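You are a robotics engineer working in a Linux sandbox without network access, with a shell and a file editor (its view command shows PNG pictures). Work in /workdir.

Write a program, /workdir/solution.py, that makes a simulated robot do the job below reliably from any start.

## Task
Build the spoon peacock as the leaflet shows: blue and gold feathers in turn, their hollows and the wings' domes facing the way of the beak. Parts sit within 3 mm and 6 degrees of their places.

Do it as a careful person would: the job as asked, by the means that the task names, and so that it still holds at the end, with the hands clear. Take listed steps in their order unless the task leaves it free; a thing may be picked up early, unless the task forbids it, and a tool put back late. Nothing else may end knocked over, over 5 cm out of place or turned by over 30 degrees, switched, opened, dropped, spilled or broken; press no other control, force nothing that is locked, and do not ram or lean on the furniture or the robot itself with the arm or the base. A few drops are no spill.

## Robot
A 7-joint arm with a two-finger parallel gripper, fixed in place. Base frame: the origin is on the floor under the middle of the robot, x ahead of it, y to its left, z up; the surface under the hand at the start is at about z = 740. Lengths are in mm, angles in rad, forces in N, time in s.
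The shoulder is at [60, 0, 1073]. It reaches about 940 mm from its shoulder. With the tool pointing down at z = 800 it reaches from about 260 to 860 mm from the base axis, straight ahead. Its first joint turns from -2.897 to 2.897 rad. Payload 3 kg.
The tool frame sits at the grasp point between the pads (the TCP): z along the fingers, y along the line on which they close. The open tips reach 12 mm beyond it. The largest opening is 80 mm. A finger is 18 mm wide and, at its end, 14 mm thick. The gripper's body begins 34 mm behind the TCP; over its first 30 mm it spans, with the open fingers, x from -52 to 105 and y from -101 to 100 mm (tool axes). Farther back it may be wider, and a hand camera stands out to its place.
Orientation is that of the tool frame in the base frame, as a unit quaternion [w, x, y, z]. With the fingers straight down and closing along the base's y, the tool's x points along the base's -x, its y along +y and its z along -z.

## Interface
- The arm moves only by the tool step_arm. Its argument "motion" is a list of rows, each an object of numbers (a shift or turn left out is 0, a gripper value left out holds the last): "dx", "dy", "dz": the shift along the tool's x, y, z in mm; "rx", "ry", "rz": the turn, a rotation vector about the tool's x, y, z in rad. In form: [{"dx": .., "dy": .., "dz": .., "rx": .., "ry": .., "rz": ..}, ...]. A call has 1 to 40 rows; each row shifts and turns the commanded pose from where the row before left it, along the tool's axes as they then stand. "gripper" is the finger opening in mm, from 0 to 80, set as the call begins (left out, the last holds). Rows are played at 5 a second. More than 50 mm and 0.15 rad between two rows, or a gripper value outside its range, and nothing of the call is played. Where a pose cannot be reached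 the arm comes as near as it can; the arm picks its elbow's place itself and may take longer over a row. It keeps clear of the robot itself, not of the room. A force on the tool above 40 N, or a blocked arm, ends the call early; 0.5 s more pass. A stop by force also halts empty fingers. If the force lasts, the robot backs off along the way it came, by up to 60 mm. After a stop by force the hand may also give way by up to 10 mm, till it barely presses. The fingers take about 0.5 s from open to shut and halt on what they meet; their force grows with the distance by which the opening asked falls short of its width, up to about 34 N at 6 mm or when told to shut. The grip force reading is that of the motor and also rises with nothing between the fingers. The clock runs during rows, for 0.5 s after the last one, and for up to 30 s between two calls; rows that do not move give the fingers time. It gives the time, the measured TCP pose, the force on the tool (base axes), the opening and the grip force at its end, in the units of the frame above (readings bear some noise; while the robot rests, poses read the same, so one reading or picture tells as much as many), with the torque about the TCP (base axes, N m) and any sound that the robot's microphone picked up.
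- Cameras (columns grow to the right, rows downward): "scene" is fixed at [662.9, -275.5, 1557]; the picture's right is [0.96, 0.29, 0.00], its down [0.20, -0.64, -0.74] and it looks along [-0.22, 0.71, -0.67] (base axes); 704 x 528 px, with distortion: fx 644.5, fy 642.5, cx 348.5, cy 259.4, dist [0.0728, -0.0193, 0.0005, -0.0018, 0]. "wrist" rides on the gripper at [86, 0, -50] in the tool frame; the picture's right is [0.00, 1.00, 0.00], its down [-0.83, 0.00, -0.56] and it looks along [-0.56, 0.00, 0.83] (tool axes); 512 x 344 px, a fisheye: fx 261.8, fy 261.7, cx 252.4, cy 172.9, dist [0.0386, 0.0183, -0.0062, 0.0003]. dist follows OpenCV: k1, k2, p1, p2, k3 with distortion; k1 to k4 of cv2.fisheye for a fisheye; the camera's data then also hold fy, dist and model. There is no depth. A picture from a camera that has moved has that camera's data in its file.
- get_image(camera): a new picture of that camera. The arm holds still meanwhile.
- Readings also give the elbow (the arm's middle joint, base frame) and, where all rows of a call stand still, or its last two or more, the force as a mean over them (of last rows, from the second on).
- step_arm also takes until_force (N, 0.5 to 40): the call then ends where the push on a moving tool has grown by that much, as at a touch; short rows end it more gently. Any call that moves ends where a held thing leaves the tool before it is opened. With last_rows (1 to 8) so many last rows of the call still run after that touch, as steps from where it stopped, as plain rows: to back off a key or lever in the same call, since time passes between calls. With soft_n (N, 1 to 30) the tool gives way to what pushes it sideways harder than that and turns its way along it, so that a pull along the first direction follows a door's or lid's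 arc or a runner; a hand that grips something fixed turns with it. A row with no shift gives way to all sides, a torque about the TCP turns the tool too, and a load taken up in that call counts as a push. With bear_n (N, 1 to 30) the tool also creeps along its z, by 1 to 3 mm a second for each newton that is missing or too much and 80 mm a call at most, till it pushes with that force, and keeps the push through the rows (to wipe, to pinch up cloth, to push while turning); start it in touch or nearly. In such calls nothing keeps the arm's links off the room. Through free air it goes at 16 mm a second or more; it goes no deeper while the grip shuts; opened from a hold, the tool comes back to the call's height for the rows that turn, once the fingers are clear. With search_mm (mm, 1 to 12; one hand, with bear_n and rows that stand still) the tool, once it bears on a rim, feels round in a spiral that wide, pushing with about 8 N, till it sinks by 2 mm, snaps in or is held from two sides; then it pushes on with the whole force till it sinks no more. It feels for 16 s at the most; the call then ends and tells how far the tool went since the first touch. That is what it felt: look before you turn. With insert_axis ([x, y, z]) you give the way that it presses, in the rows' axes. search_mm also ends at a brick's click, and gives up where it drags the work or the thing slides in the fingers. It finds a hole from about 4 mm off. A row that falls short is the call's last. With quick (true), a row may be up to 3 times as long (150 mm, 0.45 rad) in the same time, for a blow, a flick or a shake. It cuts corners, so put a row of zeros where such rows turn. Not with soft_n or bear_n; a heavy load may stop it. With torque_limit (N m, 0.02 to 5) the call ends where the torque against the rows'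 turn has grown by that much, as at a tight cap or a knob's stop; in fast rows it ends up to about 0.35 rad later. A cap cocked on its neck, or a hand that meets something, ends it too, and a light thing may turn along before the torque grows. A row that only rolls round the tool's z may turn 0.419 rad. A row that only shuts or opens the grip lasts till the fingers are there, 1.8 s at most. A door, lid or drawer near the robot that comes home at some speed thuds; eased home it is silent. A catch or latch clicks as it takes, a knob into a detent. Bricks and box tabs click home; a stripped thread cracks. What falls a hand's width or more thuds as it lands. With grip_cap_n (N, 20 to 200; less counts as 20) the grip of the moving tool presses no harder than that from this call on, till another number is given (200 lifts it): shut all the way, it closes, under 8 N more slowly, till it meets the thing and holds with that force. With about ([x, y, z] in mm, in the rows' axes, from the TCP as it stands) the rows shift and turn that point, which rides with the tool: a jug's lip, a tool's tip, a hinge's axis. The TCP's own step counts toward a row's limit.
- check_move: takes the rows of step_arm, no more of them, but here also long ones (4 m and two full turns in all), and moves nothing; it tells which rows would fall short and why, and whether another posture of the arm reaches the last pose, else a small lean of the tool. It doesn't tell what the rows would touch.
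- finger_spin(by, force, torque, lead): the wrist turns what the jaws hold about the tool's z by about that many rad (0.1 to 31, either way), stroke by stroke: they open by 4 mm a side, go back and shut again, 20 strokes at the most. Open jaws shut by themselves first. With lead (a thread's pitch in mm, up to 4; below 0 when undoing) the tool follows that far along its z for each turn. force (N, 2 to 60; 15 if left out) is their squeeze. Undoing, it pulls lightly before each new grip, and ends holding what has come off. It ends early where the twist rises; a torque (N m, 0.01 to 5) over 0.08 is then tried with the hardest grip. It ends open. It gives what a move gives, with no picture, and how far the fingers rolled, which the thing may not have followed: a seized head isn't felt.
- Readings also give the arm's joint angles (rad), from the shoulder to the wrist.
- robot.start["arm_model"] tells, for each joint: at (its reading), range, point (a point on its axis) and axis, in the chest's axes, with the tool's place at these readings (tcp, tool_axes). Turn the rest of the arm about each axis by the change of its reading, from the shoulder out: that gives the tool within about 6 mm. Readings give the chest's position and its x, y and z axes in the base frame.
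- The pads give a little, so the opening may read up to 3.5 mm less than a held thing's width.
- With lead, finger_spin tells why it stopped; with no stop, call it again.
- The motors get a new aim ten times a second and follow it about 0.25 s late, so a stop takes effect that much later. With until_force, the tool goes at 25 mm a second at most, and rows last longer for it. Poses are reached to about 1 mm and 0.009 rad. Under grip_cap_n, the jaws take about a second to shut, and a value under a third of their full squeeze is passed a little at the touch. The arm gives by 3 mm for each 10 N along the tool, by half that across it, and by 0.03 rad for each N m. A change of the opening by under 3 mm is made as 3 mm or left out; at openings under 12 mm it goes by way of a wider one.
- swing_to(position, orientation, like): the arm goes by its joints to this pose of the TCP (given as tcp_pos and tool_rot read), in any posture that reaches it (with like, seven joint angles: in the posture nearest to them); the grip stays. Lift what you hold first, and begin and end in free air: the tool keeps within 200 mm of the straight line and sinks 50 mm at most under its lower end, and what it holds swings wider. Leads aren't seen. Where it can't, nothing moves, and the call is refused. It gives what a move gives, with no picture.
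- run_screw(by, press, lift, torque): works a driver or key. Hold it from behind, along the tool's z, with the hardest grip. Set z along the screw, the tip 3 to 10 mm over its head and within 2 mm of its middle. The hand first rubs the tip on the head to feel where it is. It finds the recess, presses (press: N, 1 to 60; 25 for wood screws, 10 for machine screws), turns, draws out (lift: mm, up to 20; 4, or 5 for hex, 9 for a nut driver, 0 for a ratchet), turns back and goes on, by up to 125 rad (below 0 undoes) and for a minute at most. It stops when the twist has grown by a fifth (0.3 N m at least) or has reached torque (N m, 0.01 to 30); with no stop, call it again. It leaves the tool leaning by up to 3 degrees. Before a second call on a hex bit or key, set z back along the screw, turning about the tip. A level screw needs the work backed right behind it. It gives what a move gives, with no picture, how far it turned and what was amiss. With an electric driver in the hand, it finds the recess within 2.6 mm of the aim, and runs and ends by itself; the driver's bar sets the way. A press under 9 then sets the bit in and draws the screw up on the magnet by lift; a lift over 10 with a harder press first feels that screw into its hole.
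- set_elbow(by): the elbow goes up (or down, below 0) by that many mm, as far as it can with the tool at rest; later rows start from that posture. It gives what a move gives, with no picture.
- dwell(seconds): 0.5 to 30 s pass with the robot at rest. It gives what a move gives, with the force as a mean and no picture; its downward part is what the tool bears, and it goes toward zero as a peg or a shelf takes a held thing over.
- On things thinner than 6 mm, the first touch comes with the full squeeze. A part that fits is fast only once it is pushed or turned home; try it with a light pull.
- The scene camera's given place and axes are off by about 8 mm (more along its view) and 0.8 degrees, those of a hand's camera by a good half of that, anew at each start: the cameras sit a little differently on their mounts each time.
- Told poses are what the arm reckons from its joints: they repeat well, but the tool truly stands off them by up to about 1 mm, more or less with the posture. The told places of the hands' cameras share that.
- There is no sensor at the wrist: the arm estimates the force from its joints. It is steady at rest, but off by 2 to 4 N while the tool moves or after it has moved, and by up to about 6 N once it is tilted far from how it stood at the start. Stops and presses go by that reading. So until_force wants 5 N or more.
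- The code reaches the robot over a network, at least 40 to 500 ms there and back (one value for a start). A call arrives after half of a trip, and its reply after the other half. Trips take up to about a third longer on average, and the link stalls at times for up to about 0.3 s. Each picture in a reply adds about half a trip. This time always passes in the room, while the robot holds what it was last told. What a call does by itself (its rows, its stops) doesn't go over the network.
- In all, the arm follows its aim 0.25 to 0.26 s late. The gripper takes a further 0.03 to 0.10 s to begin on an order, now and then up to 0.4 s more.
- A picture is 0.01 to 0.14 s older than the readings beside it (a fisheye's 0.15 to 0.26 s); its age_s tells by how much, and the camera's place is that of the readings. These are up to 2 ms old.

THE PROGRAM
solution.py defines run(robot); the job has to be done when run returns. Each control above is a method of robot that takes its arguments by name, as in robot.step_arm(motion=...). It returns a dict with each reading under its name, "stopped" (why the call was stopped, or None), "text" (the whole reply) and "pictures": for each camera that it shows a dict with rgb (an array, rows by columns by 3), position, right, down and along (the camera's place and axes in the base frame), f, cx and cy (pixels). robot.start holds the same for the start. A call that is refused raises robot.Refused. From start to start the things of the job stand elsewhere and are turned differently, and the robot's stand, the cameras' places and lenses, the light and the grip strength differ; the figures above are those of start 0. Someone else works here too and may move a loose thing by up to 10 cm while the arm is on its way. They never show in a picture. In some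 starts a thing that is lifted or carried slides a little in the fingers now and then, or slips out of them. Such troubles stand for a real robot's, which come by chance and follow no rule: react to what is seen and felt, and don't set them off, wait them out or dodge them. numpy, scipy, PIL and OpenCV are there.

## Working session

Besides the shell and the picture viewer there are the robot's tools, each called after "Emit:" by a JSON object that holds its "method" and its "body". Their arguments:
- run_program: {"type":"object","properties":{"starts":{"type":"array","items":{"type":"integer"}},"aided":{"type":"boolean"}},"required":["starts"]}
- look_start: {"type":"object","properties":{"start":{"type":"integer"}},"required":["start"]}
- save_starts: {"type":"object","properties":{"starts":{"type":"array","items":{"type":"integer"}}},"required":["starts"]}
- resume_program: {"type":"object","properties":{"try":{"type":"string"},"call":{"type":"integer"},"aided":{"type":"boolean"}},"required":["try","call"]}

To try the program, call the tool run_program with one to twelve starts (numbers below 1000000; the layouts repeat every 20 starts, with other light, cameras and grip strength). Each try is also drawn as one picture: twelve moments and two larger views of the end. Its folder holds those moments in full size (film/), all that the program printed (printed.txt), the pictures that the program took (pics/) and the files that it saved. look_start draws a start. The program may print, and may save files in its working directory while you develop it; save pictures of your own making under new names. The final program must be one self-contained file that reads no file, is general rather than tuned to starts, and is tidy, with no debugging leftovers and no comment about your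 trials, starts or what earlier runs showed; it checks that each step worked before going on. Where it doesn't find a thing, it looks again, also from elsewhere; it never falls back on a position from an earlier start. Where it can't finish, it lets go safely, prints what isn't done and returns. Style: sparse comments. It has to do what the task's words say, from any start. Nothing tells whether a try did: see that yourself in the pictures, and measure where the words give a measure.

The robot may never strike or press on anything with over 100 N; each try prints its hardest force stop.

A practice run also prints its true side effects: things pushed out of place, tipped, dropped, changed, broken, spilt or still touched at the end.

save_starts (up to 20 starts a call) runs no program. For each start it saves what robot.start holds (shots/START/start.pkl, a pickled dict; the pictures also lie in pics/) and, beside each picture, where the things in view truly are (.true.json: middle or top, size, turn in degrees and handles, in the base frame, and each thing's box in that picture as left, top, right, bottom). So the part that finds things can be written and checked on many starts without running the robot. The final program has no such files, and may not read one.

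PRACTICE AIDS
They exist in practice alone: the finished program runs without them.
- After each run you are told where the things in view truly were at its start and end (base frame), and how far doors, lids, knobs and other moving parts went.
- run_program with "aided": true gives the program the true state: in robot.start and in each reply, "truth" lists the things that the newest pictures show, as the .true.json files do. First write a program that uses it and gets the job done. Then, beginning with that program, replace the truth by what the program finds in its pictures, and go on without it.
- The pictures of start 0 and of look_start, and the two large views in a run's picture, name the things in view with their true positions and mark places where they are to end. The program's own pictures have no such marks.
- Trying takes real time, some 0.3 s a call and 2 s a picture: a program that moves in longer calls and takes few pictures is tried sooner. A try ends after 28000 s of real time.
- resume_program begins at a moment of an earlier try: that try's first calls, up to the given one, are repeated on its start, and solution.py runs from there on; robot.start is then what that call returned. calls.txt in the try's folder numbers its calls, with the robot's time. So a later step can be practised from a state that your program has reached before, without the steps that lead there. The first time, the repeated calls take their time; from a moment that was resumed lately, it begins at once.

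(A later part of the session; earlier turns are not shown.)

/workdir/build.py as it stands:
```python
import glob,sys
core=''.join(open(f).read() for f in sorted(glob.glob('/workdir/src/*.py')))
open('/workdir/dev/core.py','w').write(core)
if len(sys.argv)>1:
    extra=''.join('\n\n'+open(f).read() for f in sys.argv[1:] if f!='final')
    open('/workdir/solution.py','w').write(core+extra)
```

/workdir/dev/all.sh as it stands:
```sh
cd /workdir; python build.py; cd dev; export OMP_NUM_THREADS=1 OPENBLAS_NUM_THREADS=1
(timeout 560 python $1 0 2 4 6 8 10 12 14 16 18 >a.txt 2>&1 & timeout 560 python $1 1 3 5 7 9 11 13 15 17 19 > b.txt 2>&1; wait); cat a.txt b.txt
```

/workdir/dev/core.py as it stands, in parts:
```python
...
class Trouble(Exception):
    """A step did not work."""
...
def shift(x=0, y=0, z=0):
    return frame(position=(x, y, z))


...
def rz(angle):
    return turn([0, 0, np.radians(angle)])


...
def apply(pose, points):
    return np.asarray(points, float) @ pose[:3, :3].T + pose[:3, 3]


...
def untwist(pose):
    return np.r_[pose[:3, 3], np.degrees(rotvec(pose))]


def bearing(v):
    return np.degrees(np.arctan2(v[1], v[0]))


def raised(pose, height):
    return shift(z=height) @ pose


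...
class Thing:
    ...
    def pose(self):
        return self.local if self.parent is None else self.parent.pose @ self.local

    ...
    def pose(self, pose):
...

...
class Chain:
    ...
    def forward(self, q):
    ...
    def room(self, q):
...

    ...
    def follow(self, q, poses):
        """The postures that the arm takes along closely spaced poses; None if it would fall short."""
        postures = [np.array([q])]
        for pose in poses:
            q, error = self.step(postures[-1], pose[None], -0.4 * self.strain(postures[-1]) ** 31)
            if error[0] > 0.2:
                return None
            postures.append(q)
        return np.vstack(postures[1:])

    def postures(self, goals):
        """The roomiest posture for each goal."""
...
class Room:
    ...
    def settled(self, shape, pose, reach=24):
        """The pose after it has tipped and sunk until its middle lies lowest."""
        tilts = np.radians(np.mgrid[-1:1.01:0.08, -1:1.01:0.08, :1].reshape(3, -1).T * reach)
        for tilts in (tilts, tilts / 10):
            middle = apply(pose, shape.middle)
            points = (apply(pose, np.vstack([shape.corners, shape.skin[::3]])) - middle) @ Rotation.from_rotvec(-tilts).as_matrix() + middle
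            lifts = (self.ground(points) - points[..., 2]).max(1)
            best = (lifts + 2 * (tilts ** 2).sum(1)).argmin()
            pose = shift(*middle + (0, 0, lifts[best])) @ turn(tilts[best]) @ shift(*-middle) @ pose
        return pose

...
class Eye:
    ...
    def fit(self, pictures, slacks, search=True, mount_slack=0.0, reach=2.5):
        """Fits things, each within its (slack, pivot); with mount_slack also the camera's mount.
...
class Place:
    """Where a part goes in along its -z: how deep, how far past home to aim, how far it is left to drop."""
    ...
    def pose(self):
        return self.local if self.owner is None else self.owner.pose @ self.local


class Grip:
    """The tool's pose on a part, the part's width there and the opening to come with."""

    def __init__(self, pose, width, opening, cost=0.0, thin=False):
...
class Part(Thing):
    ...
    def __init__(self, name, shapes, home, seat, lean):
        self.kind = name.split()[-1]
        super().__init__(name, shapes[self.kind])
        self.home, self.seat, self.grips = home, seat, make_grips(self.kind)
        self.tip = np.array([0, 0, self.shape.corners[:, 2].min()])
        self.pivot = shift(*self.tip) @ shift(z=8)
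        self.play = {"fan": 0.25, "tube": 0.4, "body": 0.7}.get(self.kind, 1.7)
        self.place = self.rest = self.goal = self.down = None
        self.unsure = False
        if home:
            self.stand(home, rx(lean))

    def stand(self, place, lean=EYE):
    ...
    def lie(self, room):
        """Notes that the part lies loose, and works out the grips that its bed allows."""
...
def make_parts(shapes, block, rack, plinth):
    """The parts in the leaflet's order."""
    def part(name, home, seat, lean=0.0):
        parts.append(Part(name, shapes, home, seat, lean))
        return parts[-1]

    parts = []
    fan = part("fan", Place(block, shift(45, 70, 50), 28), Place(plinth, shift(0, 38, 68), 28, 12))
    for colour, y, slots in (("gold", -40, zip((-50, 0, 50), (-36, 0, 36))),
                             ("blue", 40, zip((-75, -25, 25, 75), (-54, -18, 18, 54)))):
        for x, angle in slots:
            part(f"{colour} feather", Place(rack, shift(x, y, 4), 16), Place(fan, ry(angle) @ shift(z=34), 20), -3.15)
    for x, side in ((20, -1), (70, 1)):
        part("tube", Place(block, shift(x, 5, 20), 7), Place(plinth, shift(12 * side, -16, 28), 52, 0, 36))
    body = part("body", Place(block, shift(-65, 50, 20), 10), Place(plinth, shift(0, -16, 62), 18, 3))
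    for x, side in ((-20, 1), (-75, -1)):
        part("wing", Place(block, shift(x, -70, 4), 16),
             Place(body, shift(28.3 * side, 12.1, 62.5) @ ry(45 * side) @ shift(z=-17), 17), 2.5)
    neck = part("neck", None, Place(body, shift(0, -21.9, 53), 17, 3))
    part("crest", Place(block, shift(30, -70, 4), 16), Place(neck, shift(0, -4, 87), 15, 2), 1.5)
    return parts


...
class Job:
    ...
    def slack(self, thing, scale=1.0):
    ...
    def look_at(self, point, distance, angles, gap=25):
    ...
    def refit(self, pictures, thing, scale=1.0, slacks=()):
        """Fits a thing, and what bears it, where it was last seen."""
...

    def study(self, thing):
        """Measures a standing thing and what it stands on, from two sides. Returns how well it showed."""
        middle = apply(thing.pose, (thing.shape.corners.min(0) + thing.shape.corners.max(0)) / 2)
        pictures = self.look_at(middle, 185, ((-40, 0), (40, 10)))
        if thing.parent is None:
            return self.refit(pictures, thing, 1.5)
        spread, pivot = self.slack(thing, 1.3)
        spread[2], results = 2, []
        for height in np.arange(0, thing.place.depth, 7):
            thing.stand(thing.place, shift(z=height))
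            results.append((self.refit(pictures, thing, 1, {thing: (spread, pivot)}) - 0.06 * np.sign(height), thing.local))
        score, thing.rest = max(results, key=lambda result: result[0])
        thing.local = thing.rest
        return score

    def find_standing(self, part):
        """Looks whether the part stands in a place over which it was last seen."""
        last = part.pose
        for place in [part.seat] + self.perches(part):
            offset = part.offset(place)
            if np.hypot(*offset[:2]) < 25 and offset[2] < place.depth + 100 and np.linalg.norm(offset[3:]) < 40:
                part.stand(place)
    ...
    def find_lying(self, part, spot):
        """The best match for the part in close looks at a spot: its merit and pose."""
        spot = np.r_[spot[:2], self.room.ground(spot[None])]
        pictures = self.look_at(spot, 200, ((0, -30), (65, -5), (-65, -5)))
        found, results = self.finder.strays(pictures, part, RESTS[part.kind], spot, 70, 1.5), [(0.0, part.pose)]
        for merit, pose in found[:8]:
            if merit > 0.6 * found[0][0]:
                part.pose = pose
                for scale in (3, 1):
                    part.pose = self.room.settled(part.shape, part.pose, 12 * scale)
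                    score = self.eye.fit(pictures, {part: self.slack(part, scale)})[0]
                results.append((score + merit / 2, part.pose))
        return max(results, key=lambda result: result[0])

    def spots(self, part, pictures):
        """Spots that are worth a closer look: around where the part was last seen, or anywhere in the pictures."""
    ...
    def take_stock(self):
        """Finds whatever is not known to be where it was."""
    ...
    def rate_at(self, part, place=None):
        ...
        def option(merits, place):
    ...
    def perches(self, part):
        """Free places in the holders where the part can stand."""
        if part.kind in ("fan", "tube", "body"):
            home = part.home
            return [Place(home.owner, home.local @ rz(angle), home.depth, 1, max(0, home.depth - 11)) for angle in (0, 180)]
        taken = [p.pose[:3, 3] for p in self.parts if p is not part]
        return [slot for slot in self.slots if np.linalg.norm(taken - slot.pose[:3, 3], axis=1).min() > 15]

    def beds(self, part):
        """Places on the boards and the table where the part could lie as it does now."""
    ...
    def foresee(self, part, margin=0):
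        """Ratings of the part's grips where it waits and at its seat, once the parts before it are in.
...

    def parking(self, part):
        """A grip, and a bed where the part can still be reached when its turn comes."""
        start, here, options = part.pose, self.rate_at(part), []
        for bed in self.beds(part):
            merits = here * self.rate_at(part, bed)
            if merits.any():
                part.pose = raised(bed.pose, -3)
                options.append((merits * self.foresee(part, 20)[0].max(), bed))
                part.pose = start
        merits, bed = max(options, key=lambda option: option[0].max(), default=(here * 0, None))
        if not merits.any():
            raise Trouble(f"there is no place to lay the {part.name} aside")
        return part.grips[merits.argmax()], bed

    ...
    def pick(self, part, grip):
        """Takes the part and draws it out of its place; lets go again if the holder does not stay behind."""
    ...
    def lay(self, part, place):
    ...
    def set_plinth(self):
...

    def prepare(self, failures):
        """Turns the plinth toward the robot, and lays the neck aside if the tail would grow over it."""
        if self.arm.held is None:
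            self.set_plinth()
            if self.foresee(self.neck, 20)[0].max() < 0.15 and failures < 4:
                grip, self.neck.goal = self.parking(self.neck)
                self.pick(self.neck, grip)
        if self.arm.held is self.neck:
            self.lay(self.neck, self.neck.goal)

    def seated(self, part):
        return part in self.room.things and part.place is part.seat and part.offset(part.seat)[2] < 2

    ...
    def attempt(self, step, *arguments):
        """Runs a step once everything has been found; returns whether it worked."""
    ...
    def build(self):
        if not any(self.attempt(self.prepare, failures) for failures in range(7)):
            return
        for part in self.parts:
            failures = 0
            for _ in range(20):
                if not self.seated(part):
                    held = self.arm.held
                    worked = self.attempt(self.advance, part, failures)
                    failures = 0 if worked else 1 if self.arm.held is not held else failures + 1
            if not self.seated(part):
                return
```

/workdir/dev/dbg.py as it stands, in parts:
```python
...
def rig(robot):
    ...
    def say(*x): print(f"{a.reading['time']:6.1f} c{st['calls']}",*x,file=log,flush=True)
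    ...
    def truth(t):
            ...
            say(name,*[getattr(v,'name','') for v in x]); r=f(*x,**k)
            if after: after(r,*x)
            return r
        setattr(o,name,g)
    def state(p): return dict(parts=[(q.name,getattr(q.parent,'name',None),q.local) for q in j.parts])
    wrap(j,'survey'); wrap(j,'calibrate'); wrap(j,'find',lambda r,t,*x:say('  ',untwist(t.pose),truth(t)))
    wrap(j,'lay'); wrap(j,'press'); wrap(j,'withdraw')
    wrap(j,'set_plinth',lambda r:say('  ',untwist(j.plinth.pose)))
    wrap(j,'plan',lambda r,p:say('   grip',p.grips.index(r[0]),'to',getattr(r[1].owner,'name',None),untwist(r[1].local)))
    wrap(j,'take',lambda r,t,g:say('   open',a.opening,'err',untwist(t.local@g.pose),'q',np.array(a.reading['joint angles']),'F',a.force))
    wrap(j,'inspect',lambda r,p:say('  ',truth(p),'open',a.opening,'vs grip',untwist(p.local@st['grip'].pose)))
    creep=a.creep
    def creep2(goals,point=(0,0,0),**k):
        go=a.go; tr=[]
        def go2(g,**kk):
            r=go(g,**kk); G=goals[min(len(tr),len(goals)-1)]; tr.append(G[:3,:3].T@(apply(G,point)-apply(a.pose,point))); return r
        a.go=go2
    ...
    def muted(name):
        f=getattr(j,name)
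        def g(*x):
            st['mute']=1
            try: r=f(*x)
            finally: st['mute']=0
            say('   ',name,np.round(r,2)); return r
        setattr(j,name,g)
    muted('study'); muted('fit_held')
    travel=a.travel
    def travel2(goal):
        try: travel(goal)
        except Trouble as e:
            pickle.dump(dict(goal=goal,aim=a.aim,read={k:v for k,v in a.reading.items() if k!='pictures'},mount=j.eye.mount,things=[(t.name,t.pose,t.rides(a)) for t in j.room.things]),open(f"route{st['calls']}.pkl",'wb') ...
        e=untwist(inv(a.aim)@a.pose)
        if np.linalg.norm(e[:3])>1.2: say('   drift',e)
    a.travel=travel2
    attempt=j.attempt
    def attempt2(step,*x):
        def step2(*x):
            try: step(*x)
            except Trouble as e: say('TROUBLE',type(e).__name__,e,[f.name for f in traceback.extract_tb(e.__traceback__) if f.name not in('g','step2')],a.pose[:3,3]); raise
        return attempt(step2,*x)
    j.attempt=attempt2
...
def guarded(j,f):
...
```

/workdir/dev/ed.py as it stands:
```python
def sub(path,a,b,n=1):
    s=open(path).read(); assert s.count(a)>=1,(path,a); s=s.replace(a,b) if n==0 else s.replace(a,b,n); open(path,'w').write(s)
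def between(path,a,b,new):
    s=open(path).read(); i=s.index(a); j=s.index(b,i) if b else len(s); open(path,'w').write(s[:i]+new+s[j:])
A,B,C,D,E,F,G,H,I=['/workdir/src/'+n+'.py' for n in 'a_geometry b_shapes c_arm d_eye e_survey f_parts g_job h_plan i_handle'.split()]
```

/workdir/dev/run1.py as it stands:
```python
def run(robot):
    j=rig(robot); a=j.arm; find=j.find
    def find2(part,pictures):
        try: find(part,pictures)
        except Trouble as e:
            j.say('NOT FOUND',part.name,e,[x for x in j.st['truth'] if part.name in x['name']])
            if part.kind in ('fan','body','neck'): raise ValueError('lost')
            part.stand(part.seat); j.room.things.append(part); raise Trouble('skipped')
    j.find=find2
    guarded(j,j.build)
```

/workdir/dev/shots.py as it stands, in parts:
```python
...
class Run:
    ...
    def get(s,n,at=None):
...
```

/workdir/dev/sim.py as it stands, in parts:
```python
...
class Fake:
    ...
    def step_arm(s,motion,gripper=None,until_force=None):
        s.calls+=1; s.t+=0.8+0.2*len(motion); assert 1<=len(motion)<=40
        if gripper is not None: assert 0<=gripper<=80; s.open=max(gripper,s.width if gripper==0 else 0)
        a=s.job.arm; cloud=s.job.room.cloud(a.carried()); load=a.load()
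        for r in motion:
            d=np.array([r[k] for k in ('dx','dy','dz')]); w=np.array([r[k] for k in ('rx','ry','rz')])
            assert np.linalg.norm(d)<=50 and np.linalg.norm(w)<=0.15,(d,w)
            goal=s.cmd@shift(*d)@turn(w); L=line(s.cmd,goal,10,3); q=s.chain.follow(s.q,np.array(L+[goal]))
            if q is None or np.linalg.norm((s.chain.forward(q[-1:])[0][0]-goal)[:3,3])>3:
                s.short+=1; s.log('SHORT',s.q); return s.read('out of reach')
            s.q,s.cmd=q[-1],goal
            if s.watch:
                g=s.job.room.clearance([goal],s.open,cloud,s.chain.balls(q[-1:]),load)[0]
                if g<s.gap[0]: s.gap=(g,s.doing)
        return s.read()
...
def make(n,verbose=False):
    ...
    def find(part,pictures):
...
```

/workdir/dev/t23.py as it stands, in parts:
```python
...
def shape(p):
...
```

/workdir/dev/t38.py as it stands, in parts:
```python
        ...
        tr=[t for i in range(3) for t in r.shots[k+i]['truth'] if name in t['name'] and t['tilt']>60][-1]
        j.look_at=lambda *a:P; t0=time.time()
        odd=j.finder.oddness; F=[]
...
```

```bash
cd /workdir && PYTHONPATH=dev python - <<'E'
from ed import *
sub(C,"(lifts + 2 * (tilts ** 2).sum(1))","(lifts + 20 * (tilts ** 2).sum(1))")
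between(G,'''                part.pose = pose
                for scale in (3, 1):''','''        return max(results, key=lambda result: result[0])

    def spots''','''                part.pose = self.room.settled(part.shape, pose, 36)
                self.eye.fit(pictures, {part: self.slack(part, 3)})
                part.pose = rest = self.room.settled(part.shape, part.pose, 12)
                spread, pivot = self.slack(part)
                score = self.eye.fit(pictures, {part: (spread + (0, 0, 1, 1, 1, 0), pivot)})[0]
                above = (apply(part.pose, part.shape.middle) - apply(rest, part.shape.middle))[2]
                results.append((score + merit / 2 - np.clip(max(0.025 * above, -0.06 * above), 0, 0.15), part.pose))
''')
sub(G,'''    def study(self, thing):
        """Measures a standing thing and what it stands on, from two sides. Returns how well it showed."""
        middle = apply(thing.pose, (thing.shape.corners.min(0) + thing.shape.corners.max(0)) / 2)
        pictures = self.look_at(middle, 185, ((-40, 0), (40, 10)))
        if thing.parent is None:
            return self.refit(pictures, thing, 1.5)
        spread, pivot = self.slack(thing, 1.3)
        spread[2], results = 2, []
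        for height in np.arange(0, thing.place.depth, 7):
            thing.stand(thing.place, shift(z=height))
            results.append((self.refit(pictures, thing, 1, {thing: (spread, pivot)}) - 0.06 * np.sign(height), thing.local))
        score, thing.rest = max(results, key=lambda result: result[0])
        thing.local = thing.rest
        return score
''','''    def study(self, thing):
        """Measures a standing thing and what it stands on, from two sides. Returns how well it showed."""
        middle = apply(thing.pose, (thing.shape.corners.min(0) + thing.shape.corners.max(0)) / 2)
        pictures = self.look_at(middle, 185, ((-40, 0), (40, 10)))
        if thing.parent is None:
            return self.refit(pictures, thing, 1.5)
        places = [thing.place]
        if thing.fallen and thing.kind in ("feather", "wing"):
            edge_on = (bearing(thing.pose[:, 0]) - bearing(middle) + 90) % 180 - 90
            pictures += self.look_at(middle, 160, ((edge_on, 0), (edge_on - 180 * np.sign(edge_on), 0)))
            places.append(thing.place.turned(180))
        spread, pivot = self.slack(thing, 1.3)
        spread[2], results = 2, []
        for place, height in itertools.product(places, np.arange(0, thing.place.depth, 7)):
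            thing.stand(place, shift(z=height))
            score = self.refit(pictures, thing, 1, {thing: (spread, pivot)})
            results.append((score - 0.06 * np.sign(height), place, thing.local))
        score, thing.place, thing.rest = max(results, key=lambda result: result[0])
        thing.local = thing.rest
        return score
''')
sub(G,'''        part.pose = pose
        part.lie(self.room)
''','''        part.pose, part.fallen = pose, True
        part.lie(self.room)
''')
sub(F,"        self.unsure = False\n","        self.unsure = self.fallen = False\n")
sub(F,'''        return self.local if self.owner is None else self.owner.pose @ self.local

''','''        return self.local if self.owner is None else self.owner.pose @ self.local

    def turned(self, angle):
        return Place(self.owner, self.local @ rz(angle), self.depth, self.push, self.drop)

''')
sub(H,'''            home = part.home
            return [Place(home.owner, home.local @ rz(angle), home.depth, 1, max(0, home.depth - 11)) for angle in (0, 180)]
''','''            return [part.home.turned(angle) for angle in range(0, 360, 45 if part.kind == "tube" else 180)]
''')
sub(F,"Place(block, shift(45, 70, 50), 28)","Place(block, shift(45, 70, 50), 28, 1, 17)")
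sub('dev/dbg.py',"lambda r,p:say('   grip'","lambda r,p,*x:say('   grip'")
sub('dev/dbg.py',"    muted('study'); muted('fit_held')","""    muted('study'); muted('fit_held')
    fl=j.find_lying
    def fl2(p,spot):
        st['mute']=1; n=st['n']
        try: r=fl(p,spot)
        finally: st['mute']=0
        keep=p.pose; p.pose=r[1]; say('   lying',n,spot,round(r[0],2),r[1][2,:3],truth(p)); p.pose=keep; return r
    j.find_lying=fl2""")
open('dev/run1.py','w').write('''def run(robot):
    j=rig(robot); a=j.arm; find=j.find; miss={}
    def find2(part,pictures):
        try: find(part,pictures)
        except Trouble as e:
            j.say('NOT FOUND',part.name,e,[x for x in j.st['truth'] if part.name in x['name']])
            miss[part]=miss.get(part,0)+1
            if miss[part]<2: raise
            if part.kind in ('fan','body','neck'): raise ValueError('lost')
            part.stand(part.seat); j.room.things.append(part); raise Trouble('skipped')
    j.find=find2
    guarded(j,j.build)
''')
E
python build.py; cd dev; sed -i 's/^        j.look_at=lambda \*a:P; t0/        j.look_at=lambda *a:P; t0/' t38.py; python t38.py | grep 022; python sim.py 15 3
```

```text
022_start42 59 gold feather 0.84 [ 0.21 -0.43 -1.43] 103 103.0 y up -0.97 1.1s
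022_start45 97 blue feather 0.8 [ 0.28  0.55 -0.06] 88 88.0 y up 1.0 2.0s
022_start47 157 wing 0.93 [ 1.22 -0.06 -0.61] 90 91.0 y up -1.0 1.0s
022_start49 59 gold feather 1.12 [-0.13 -0.75  0.06] 87 87.0 y up -1.0 1.6s
022_start49 101 blue feather 0.89 [ 0.95  0.51 -0.62] 99 99.0 y up 0.99 1.5s
022_start49 122 tube 1.1 [-0.32  0.09  0.59] 180 0.0 y up -0.01 1.0s
15 seated 13 r583 mv28 t623 c273 p144 cpu29 gap 8.0 tube | pl ne5>T fa1 fe0 fe0 fe0 fe0 fe0 fe0 fe0 tu0 tu1 bo0 wi0 wi0 !no grip suits the neck@plan! !no grip suits the neck@plan! !no grip suits the neck@plan! !no grip suits the neck@plan! !no grip suits the neck@plan! !no grip suits the neck@plan! !no grip suits the neck@plan! !no grip suits the neck@plan! !no grip suits the neck@plan! !no grip suits the neck@plan! !no grip suits the neck@plan! !no grip suits the neck@plan! !no grip suits the neck@plan! !no grip suits the neck@plan! !no grip suits the neck@plan! !no grip suits the neck@plan! !no grip suits the neck@plan! !no grip suits the neck@plan! !no grip suits the neck@plan! !no grip suits the neck@plan!
3 seated 15 r639 mv20 t755 c331 p173 cpu35 gap 6.7 neck | pl ne7>T fa0 fe0 fe0 fe0 fe0 fe0 fe0 fe0 tu1 tu1 bo0 wi0 wi2 ne6>r ne1 cr0
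```

```bash
cd /workdir/dev; cat > t36.py <<'E'
from sim import *
j=make(15); j.take_stock(); j.set_plinth(); p=j.neck
print(untwist(j.plinth.pose),untwist(j.block.pose),untwist(j.rack.pose),untwist(j.leaflet.pose))
def show():
    print(apply(p.pose,[(0,0,0),(0,0,100)]),p.pose[2],j.foresee(p,0)[0],j.foresee(p,20)[0])
show(); g,bed=j.parking(p); s=p.pose; p.pose=raised(bed.pose,-3); show(); p.pose=s
j.pick(p,g); j.lay(p,bed); j.take_stock(); show()
for bed in j.beds(p):
    p.pose=raised(bed.pose,-3); f=j.foresee(p,20)[0]; print(apply(p.pose,(0,0,50)),round(bearing(p.pose[:,2])),(f>0).sum(),f.max().round(2))
E
python t36.py
```

```text
[486.94 319.98 740.     0.     0.   -80.7 ] [766.38 151.43 740.     0.     0.   -39.  ] [315.53 469.1  740.     0.     0.   -75.  ] [562.45 511.25 741.13  -0.01  -0.11 -56.59]
[[572.9  258.97 744.  ]
 [591.38 357.16 748.36]] [ -1.    -0.08   0.04 744.  ] [0. 0. 0. 0. 0. 0. 0. 0. 0. 0. 0. 0. 0. 0. 0. 0. 0. 0. 0. 0. 0. 0. 0.] [0. 0. 0. 0. 0. 0. 0. 0. 0. 0. 0. 0. 0. 0. 0. 0. 0. 0. 0. 0. 0. 0. 0.]
[[593.69 292.   743.98]
 [604.13 192.65 748.34]] [ -1.    -0.08   0.04 743.98] [0.   0.   0.   0.   0.   0.   0.52 0.   0.   0.   0.   0.   0.   0.   0.   0.   0.   0.   0.   0.37 0.   0.   0.  ] [0.   0.   0.   0.   0.   0.   0.52 0.   0.   0.   0.   0.   0.   0.   0.   0.   0.   0.   0.   0.37 0.   0.   0.  ]
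[[593.46 291.99 744.01]
 [604.22 192.67 748.29]] [ -0.99  -0.14   0.04 744.01] [0. 0. 0. 0. 0. 0. 0. 0. 0. 0. 0. 0. 0. 0. 0. 0. 0. 0. 0. 0. 0. 0. 0. 0. 0.] [0. 0. 0. 0. 0. 0. 0. 0. 0. 0. 0. 0. 0. 0. 0. 0. 0. 0. 0. 0. 0. 0. 0. 0. 0.]
[313.19 481.07 766.16] 6 18 0.75
[303.57 466.76 766.16] 96 18 0.74
[327.5  471.44 766.16] -84 16 0.74
[752.42 135.9  766.16] -39 9 0.68
[738.81 115.67 766.16] 141 5 0.64
[774.41 200.04 766.16] 6 6 0.52
[766.63 194.88 766.16] 51 12 0.68
[786.87 181.27 766.16] -129 10 0.77
[524.6  231.95 746.16] 6 0 0.0
[529.29 208.02 746.16] -174 0 0.0
[537.06 213.18 746.16] -129 0 0.0
[433.75 450.1  746.16] -39 1 0.46
[584.6  191.95 746.16] 6 0 0.0
[576.83 186.79 746.16] 51 0 0.0
[574.98 177.64 746.16] 96 0 0.0
[597.06 173.18 746.16] -129 3 0.64
[598.91 182.33 746.16] -84 3 0.44
[584.6  251.95 746.16] 6 0 0.0
[576.83 246.79 746.16] 51 0 0.0
[574.98 237.64 746.16] 96 0 0.0
[597.06 233.18 746.16] -129 0 0.0
[598.91 242.33 746.16] -84 2 0.55
[493.75 450.1  746.16] -39 0 0.0
[484.6  451.95 746.16] 6 0 0.0
[476.83 446.79 746.16] 51 0 0.0
[489.29 428.02 746.16] -174 0 0.0
[433.75 510.1  746.16] -39 5 0.51
[414.98 497.64 746.16] 96 7 0.64
[420.14 489.87 746.16] 141 4 0.47
[437.06 493.18 746.16] -129 1 0.51
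[438.91 502.33 746.16] -84 5 0.51
```

```bash
cd /workdir && PYTHONPATH=dev python - <<'E'
from ed import *
between(H,'''    def parking(self''',None,'''    def access(self, part):
        """How well a lying part can be gripped when its turn comes, by its best few grips."""
        return np.sort(self.foresee(part, 20)[0])[-4:].mean()

    def parking(self, part):
        """A grip, and a bed where the part can still be reached when its turn comes."""
        start, here, options = part.pose, self.rate_at(part), []
        for bed in self.beds(part):
            merits = here * self.rate_at(part, bed)
            if merits.any():
                part.pose = raised(bed.pose, -3)
                options.append((merits * (self.access(part) ** 2 + 0.02 * self.rate_at(part).mean()), bed))
                part.pose = start
        merits, bed = max(options, key=lambda option: option[0].max(), default=(here * 0, None))
        if not merits.any():
            raise Trouble(f"there is no place to lay the {part.name} aside")
        return part.grips[merits.argmax()], bed
''')
between(I,'''    def prepare(self''','''    def seated''','''    def park(self, part):
        """Lays a loose part aside if the tail would grow over it."""
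        if self.arm.held is None and self.access(part) < 0.3:
            grip, part.goal = self.parking(part)
            self.pick(part, grip)
        if self.arm.held is part:
            self.lay(part, part.goal)

''')
sub(I,'''        if not any(self.attempt(self.prepare, failures) for failures in range(7)):
            return
''','''        if not any(self.attempt(self.set_plinth) for _ in range(6)):
            return
        for count in range(8):
            if count < 3 or self.arm.held:
                self.attempt(self.park, self.neck)
''')
E
bash dev/all.sh sim.py | cut -c1-250
```

```text
0 seated 15 r568 mv20 t724 c315 p168 cpu24 gap 3.7 body | pl fa0 fe0 fe0 fe0 fe0 fe0 fe0 fe0 tu3 tu3 bo0 wi0 wi2 ne7>b ne0 cr0
2 seated 12 r587 mv40 t986 c320 p136 cpu48 gap 3.3 tube | pl ne7>T fa0 fe0 fe0 fe0 fe0 fe0 fe0 fe0 tu1 tu4 bo2 wi2 wi0 SHORT SHORT SHORT !the arm does not get t@insert! SHORT SHORT SHORT !the arm does not get t@insert! SHORT SHORT SHORT !the arm does
4 seated 15 r690 mv0 t698 c315 p168 cpu20 gap 8.1 tube | pl fa0 fe0 fe0 fe0 fe0 fe0 fe0 fe2 tu1 tu1 bo0 wi2 wi1 ne7>r ne1 cr0
6 seated 15 r698 mv0 t699 c317 p168 cpu20 gap 11.2 tube | pl fa0 fe0 fe0 fe0 fe0 fe0 fe0 fe2 tu0 tu6 bo0 wi0 wi0 ne6>r ne1 cr0
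8 seated 15 r734 mv20 t723 c322 p168 cpu41 gap 4.7 body | pl fa0 fe0 fe0 fe0 fe0 fe0 fe1 fe0 tu3 tu3 bo0 wi0 wi0 ne6>r ne1 cr0
10 seated 15 r550 mv57 t776 c338 p177 cpu36 gap 11.2 tube | pl fa0 fe0 fe0 fe0 fe0 fe0 fe0 fe0 tu5 tu6 bo2 wi1 wi4>r wi0 ne6>r ne1 cr4
12 seated 15 r479 mv85 t754 c334 p170 cpu50 gap 5.5 neck | pl ne11>T fa0 fe0 fe0 fe0 fe0 fe1 fe0 fe0 tu0 tu0 bo2 wi2 wi0 ne6>r ne3 cr0
14 seated 15 r588 mv45 t760 c334 p177 cpu34 gap 8.1 tube | pl fa0 fe0 fe0 fe0 fe0 fe0 fe0 fe2 tu0 tu1 bo0 wi0 wi3>r wi2 ne7>b ne0 cr0
16 seated 15 r686 mv45 t761 c331 p177 cpu23 gap 3.5 blue feather | pl fa3 fe0 fe0 fe0 fe1 fe0 fe0>b fe3 fe0 tu3 tu3 bo0 wi0 wi2 ne7>r ne1 cr0
18 seated 15 r557 mv72 t781 c336 p177 cpu29 gap 5.5 body | pl fa0 fe0 fe0 fe0 fe0 fe0 fe0 fe0 tu3 tu3 bo0 wi4>r wi0 wi2 ne6>r ne3 cr0
1 seated 15 r579 mv0 t746 c327 p171 cpu28 gap 11.0 neck | pl fa0 fe4 fe4 fe0 fe4 fe0 fe0 fe0 tu3 tu3 bo2 wi0 wi0 ne10>T ne6>r ne1 cr0
3 seated 15 r639 mv20 t755 c331 p173 cpu36 gap 6.7 neck | pl ne7>T fa0 fe0 fe0 fe0 fe0 fe0 fe0 fe0 tu1 tu1 bo0 wi0 wi2 ne6>r ne1 cr0
5 seated 15 r598 mv0 t718 c316 p168 cpu22 gap 8.0 tube | pl fa0 fe0 fe4 fe0 fe0 fe0 fe4 fe0 tu1 tu1 bo2 wi0 wi0 ne20>r ne3 cr0
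7 seated 15 r657 mv45 t783 c332 p173 cpu30 gap 8.0 tube | pl ne14>T fa4 fe0 fe0 fe0 fe0 fe0 fe0 fe0 tu1 tu6 bo0 wi0 wi1 ne6>r ne1 cr0
9 seated 15 r634 mv0 t702 c305 p166 cpu37 gap 8.0 tube | fa0 fe2 fe2 fe5 fe0 fe0 fe2 fe4 tu0 tu1 bo0 wi0 wi0 ne7>b ne0 cr0
11 seated 15 r596 mv0 t709 c317 p168 cpu22 gap 8.0 tube | pl fa0 fe0 fe0 fe0 fe0 fe0 fe0 fe0 tu1 tu1 bo2 wi0 wi0 ne6>r ne1 cr0
13 seated 15 r564 mv40 t737 c318 p168 cpu25 gap 8.0 tube | pl fa0 fe0 fe0 fe0 fe0 fe0 fe0 fe0 tu1 tu1 bo2 wi0 wi0 ne7>b ne4 cr0
15 seated 15 r583 mv28 t771 c334 p173 cpu37 gap 6.7 neck | pl ne7>T fa1 fe0 fe0 fe0 fe0 fe0 fe0 fe0 tu1 tu1 bo0 wi0 wi0 ne6>r ne0 cr0
17 seated 15 r692 mv0 t782 c338 p173 cpu36 gap 8.0 tube | pl ne10>T fa0 fe0 fe0 fe0 fe0 fe0 fe0 fe2 tu1 tu1 bo0 wi2 wi0 ne22>r ne1 cr0
19 seated 15 r646 mv28 t708 c316 p168 cpu24 gap 5.4 body | pl fa0 fe0 fe0 fe0 fe0 fe0 fe0 fe0 tu1 tu3 bo2 wi0 wi2 ne6>r ne1 cr0
```

```bash
cd /workdir/dev; cat > t36.py <<'E'
from sim import *
j=make(2,True); 
log=j.rb.log
def l2(*x):
    log(*x); print(untwist(j.arm.aim),j.arm.chain.low,j.arm.chain.high)
    if j.row.count('SHORT')>3: sys.exit()
j.rb.log=l2
j.build()
E
python t36.py
```

```text
SHORT [ 0.68  0.01 -0.77  2.61  1.54 -0.12 -1.52]
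[590.18 114.49 926.74  -8.7  141.99 -60.34] [-2.86 -1.73 -2.86  0.1  -2.86 -0.58 -3.65] [2.86 1.73 2.86 3.04 2.86 3.12 2.08]
SHORT [ 0.68  0.01 -0.77  2.61  1.54 -0.12 -1.52]
[590.18 114.51 926.68  -8.67 142.   -60.38] [-2.86 -1.73 -2.86  0.1  -2.86 -0.58 -3.65] [2.86 1.73 2.86 3.04 2.86 3.12 2.08]
SHORT [ 0.68  0.01 -0.77  2.61  1.54 -0.12 -1.52]
[590.18 114.51 926.68  -8.67 142.   -60.38] [-2.86 -1.73 -2.86  0.1  -2.86 -0.58 -3.65] [2.86 1.73 2.86 3.04 2.86 3.12 2.08]
the arm does not get to its goal
SHORT [ 0.68  0.01 -0.77  2.61  1.54 -0.12 -1.52]
[590.18 114.51 926.68  -8.67 142.   -60.38] [-2.86 -1.73 -2.86  0.1  -2.86 -0.58 -3.65] [2.86 1.73 2.86 3.04 2.86 3.12 2.08]
```

```bash
cd /workdir && PYTHONPATH=dev python - <<'E'
from ed import *
sub(C,'''        return np.vstack(postures[1:])

''','''        q = np.vstack(postures[1:])
        return q if np.abs((self.forward(q)[0] - poses)[:, :3] * (100, 100, 100, 1)).max() < 2.5 else None

''')
E
bash dev/all.sh sim.py | cut -c1-200
```

```text
0 seated 15 r568 mv20 t724 c315 p168 cpu24 gap 3.7 body | pl fa0 fe0 fe0 fe0 fe0 fe0 fe0 fe0 tu3 tu3 bo0 wi0 wi2 ne7>b ne0 cr0
2 seated 15 r587 mv40 t747 c328 p169 cpu35 gap 3.3 tube | pl ne7>T fa0 fe0 fe0 fe0 fe0 fe0 fe0 fe0 tu1 tu4 bo2 wi2 wi0 ne7>b ne4 cr0
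4 seated 15 r690 mv0 t707 c318 p168 cpu22 gap 8.1 tube | pl fa0 fe0 fe0 fe0 fe0 fe0 fe0 fe2 tu1 tu1 bo0 wi2 wi1 SHORT SHORT SHORT !the arm does not get t@take! wi1 ne7>r ne1 cr0
6 seated 15 r698 mv0 t699 c317 p168 cpu21 gap 11.2 tube | pl fa0 fe0 fe0 fe0 fe0 fe0 fe0 fe2 tu0 tu6 bo0 wi0 wi0 ne6>r ne1 cr0
8 seated 15 r734 mv20 t754 c345 p168 cpu42 gap 4.7 body | pl fa0 fe0 fe0 fe0 fe0 fe0 fe1 fe0 tu3 tu3 bo0 wi0 wi0 SHORT SHORT SHORT !the arm does not get t@take! wi0 SHORT SHORT SHORT !the arm does not
10 seated 15 r550 mv57 t768 c335 p177 cpu41 gap 11.2 tube | pl fa0 fe0 fe0 fe0 fe0 fe0 fe0 fe0 tu5 tu6 bo2 wi1 wi4>r wi0 ne6>r ne1 cr4
12 seated 15 r479 mv85 t771 c340 p174 cpu53 gap 5.5 neck | pl ne11>T fa0 fe0 fe0 fe0 fe0 fe1 fe0 fe0 tu0 tu0 SHORT !the tube did not go in@insert! bo2 wi2 wi0 ne6>r ne3 cr0
14 seated 15 r588 mv45 t760 c334 p177 cpu36 gap 8.1 tube | pl fa0 fe0 fe0 fe0 fe0 fe0 fe0 fe2 tu0 tu1 bo0 wi0 wi3>r wi2 ne7>b ne0 cr0
16 seated 15 r686 mv45 t761 c331 p177 cpu25 gap 3.5 blue feather | pl fa3 fe0 fe0 fe0 fe1 fe0 fe0>b fe3 fe0 tu3 tu3 bo0 wi0 wi2 ne7>r ne1 cr0
18 seated 15 r557 mv72 t781 c336 p177 cpu30 gap 5.5 body | pl fa0 fe0 fe0 fe0 fe0 fe0 fe0 fe0 tu3 tu3 bo0 wi4>r wi0 wi2 ne6>r ne3 cr0
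1 seated 15 r579 mv0 t746 c327 p171 cpu28 gap 11.0 neck | pl fa0 fe4 fe4 fe0 fe4 fe0 fe0 fe0 tu3 tu3 bo2 wi0 wi0 ne10>T ne6>r ne1 cr0
3 seated 15 r639 mv20 t755 c331 p173 cpu36 gap 6.7 neck | pl ne7>T fa0 fe0 fe0 fe0 fe0 fe0 fe0 fe0 tu1 tu1 bo0 wi0 wi2 ne6>r ne1 cr0
5 seated 15 r598 mv0 t718 c316 p168 cpu24 gap 8.0 tube | pl fa0 fe0 fe4 fe0 fe0 fe0 fe4 fe0 tu1 tu1 bo2 wi0 wi0 ne20>r ne3 cr0
7 seated 15 r657 mv45 t782 c332 p173 cpu31 gap 8.0 tube | pl ne14>T fa4 fe0 fe0 fe0 fe0 fe0 fe0 fe0 tu1 tu6 bo0 wi0 wi1 ne6>r ne1 cr0
9 seated 15 r634 mv0 t699 c304 p166 cpu37 gap 6.9 neck | fa0 fe2 fe2 fe5 fe0 fe0 fe2 fe4 tu0 tu1 bo0 wi0 wi0 ne7>b ne0 SHORT cr0
11 seated 15 r596 mv0 t709 c317 p168 cpu24 gap 8.0 tube | pl fa0 fe0 fe0 fe0 fe0 fe0 fe0 fe0 tu1 tu1 bo2 wi0 wi0 ne6>r ne1 cr0
13 seated 15 r564 mv40 t737 c318 p168 cpu28 gap 8.0 tube | pl fa0 fe0 fe0 fe0 fe0 fe0 fe0 fe0 tu1 tu1 bo2 wi0 wi0 ne7>b ne4 cr0
15 seated 15 r583 mv28 t771 c334 p173 cpu39 gap 6.7 neck | pl ne7>T fa1 fe0 fe0 fe0 fe0 fe0 fe0 fe0 tu1 tu1 bo0 wi0 wi0 ne6>r ne0 cr0
17 seated 15 r692 mv0 t850 c379 p182 cpu45 gap 8.0 tube | pl ne10>T fa0 fe0 fe0 fe0 fe0 fe0 fe0 fe2 tu1 tu1 bo0 wi2 wi0 SHORT SHORT SHORT !the arm does not get t@take! wi0 SHORT SHORT SHORT !the arm d
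19 seated 15 r646 mv28 t708 c316 p168 cpu25 gap 5.4 body | pl fa0 fe0 fe0 fe0 fe0 fe0 fe0 fe0 tu1 tu3 bo2 wi0 wi2 ne6>r ne1 cr0
```

```bash
cd /workdir && PYTHONPATH=dev python - <<'E'
from ed import *
sub(C,'''        q = np.vstack(postures[1:])
        return q if np.abs((self.forward(q)[0] - poses)[:, :3] * (100, 100, 100, 1)).max() < 2.5 else None

''','''        return np.vstack(postures[1:])

''')
sub('dev/sim.py',"np.array(L+[goal])","np.array(L+[goal]*4)")
E
python build.py; cd dev; python sim.py 2; cd ..; python build.py dev/dbg.py dev/run1.py
```

```text
2 seated 15 r587 mv40 t739 c326 p169 cpu39 gap 3.2 tube | pl ne7>T fa0 fe0 fe0 fe0 fe0 fe0 fe0 fe0 tu1 tu4 bo2 wi2 wi0 ne7>b ne4 cr0
```

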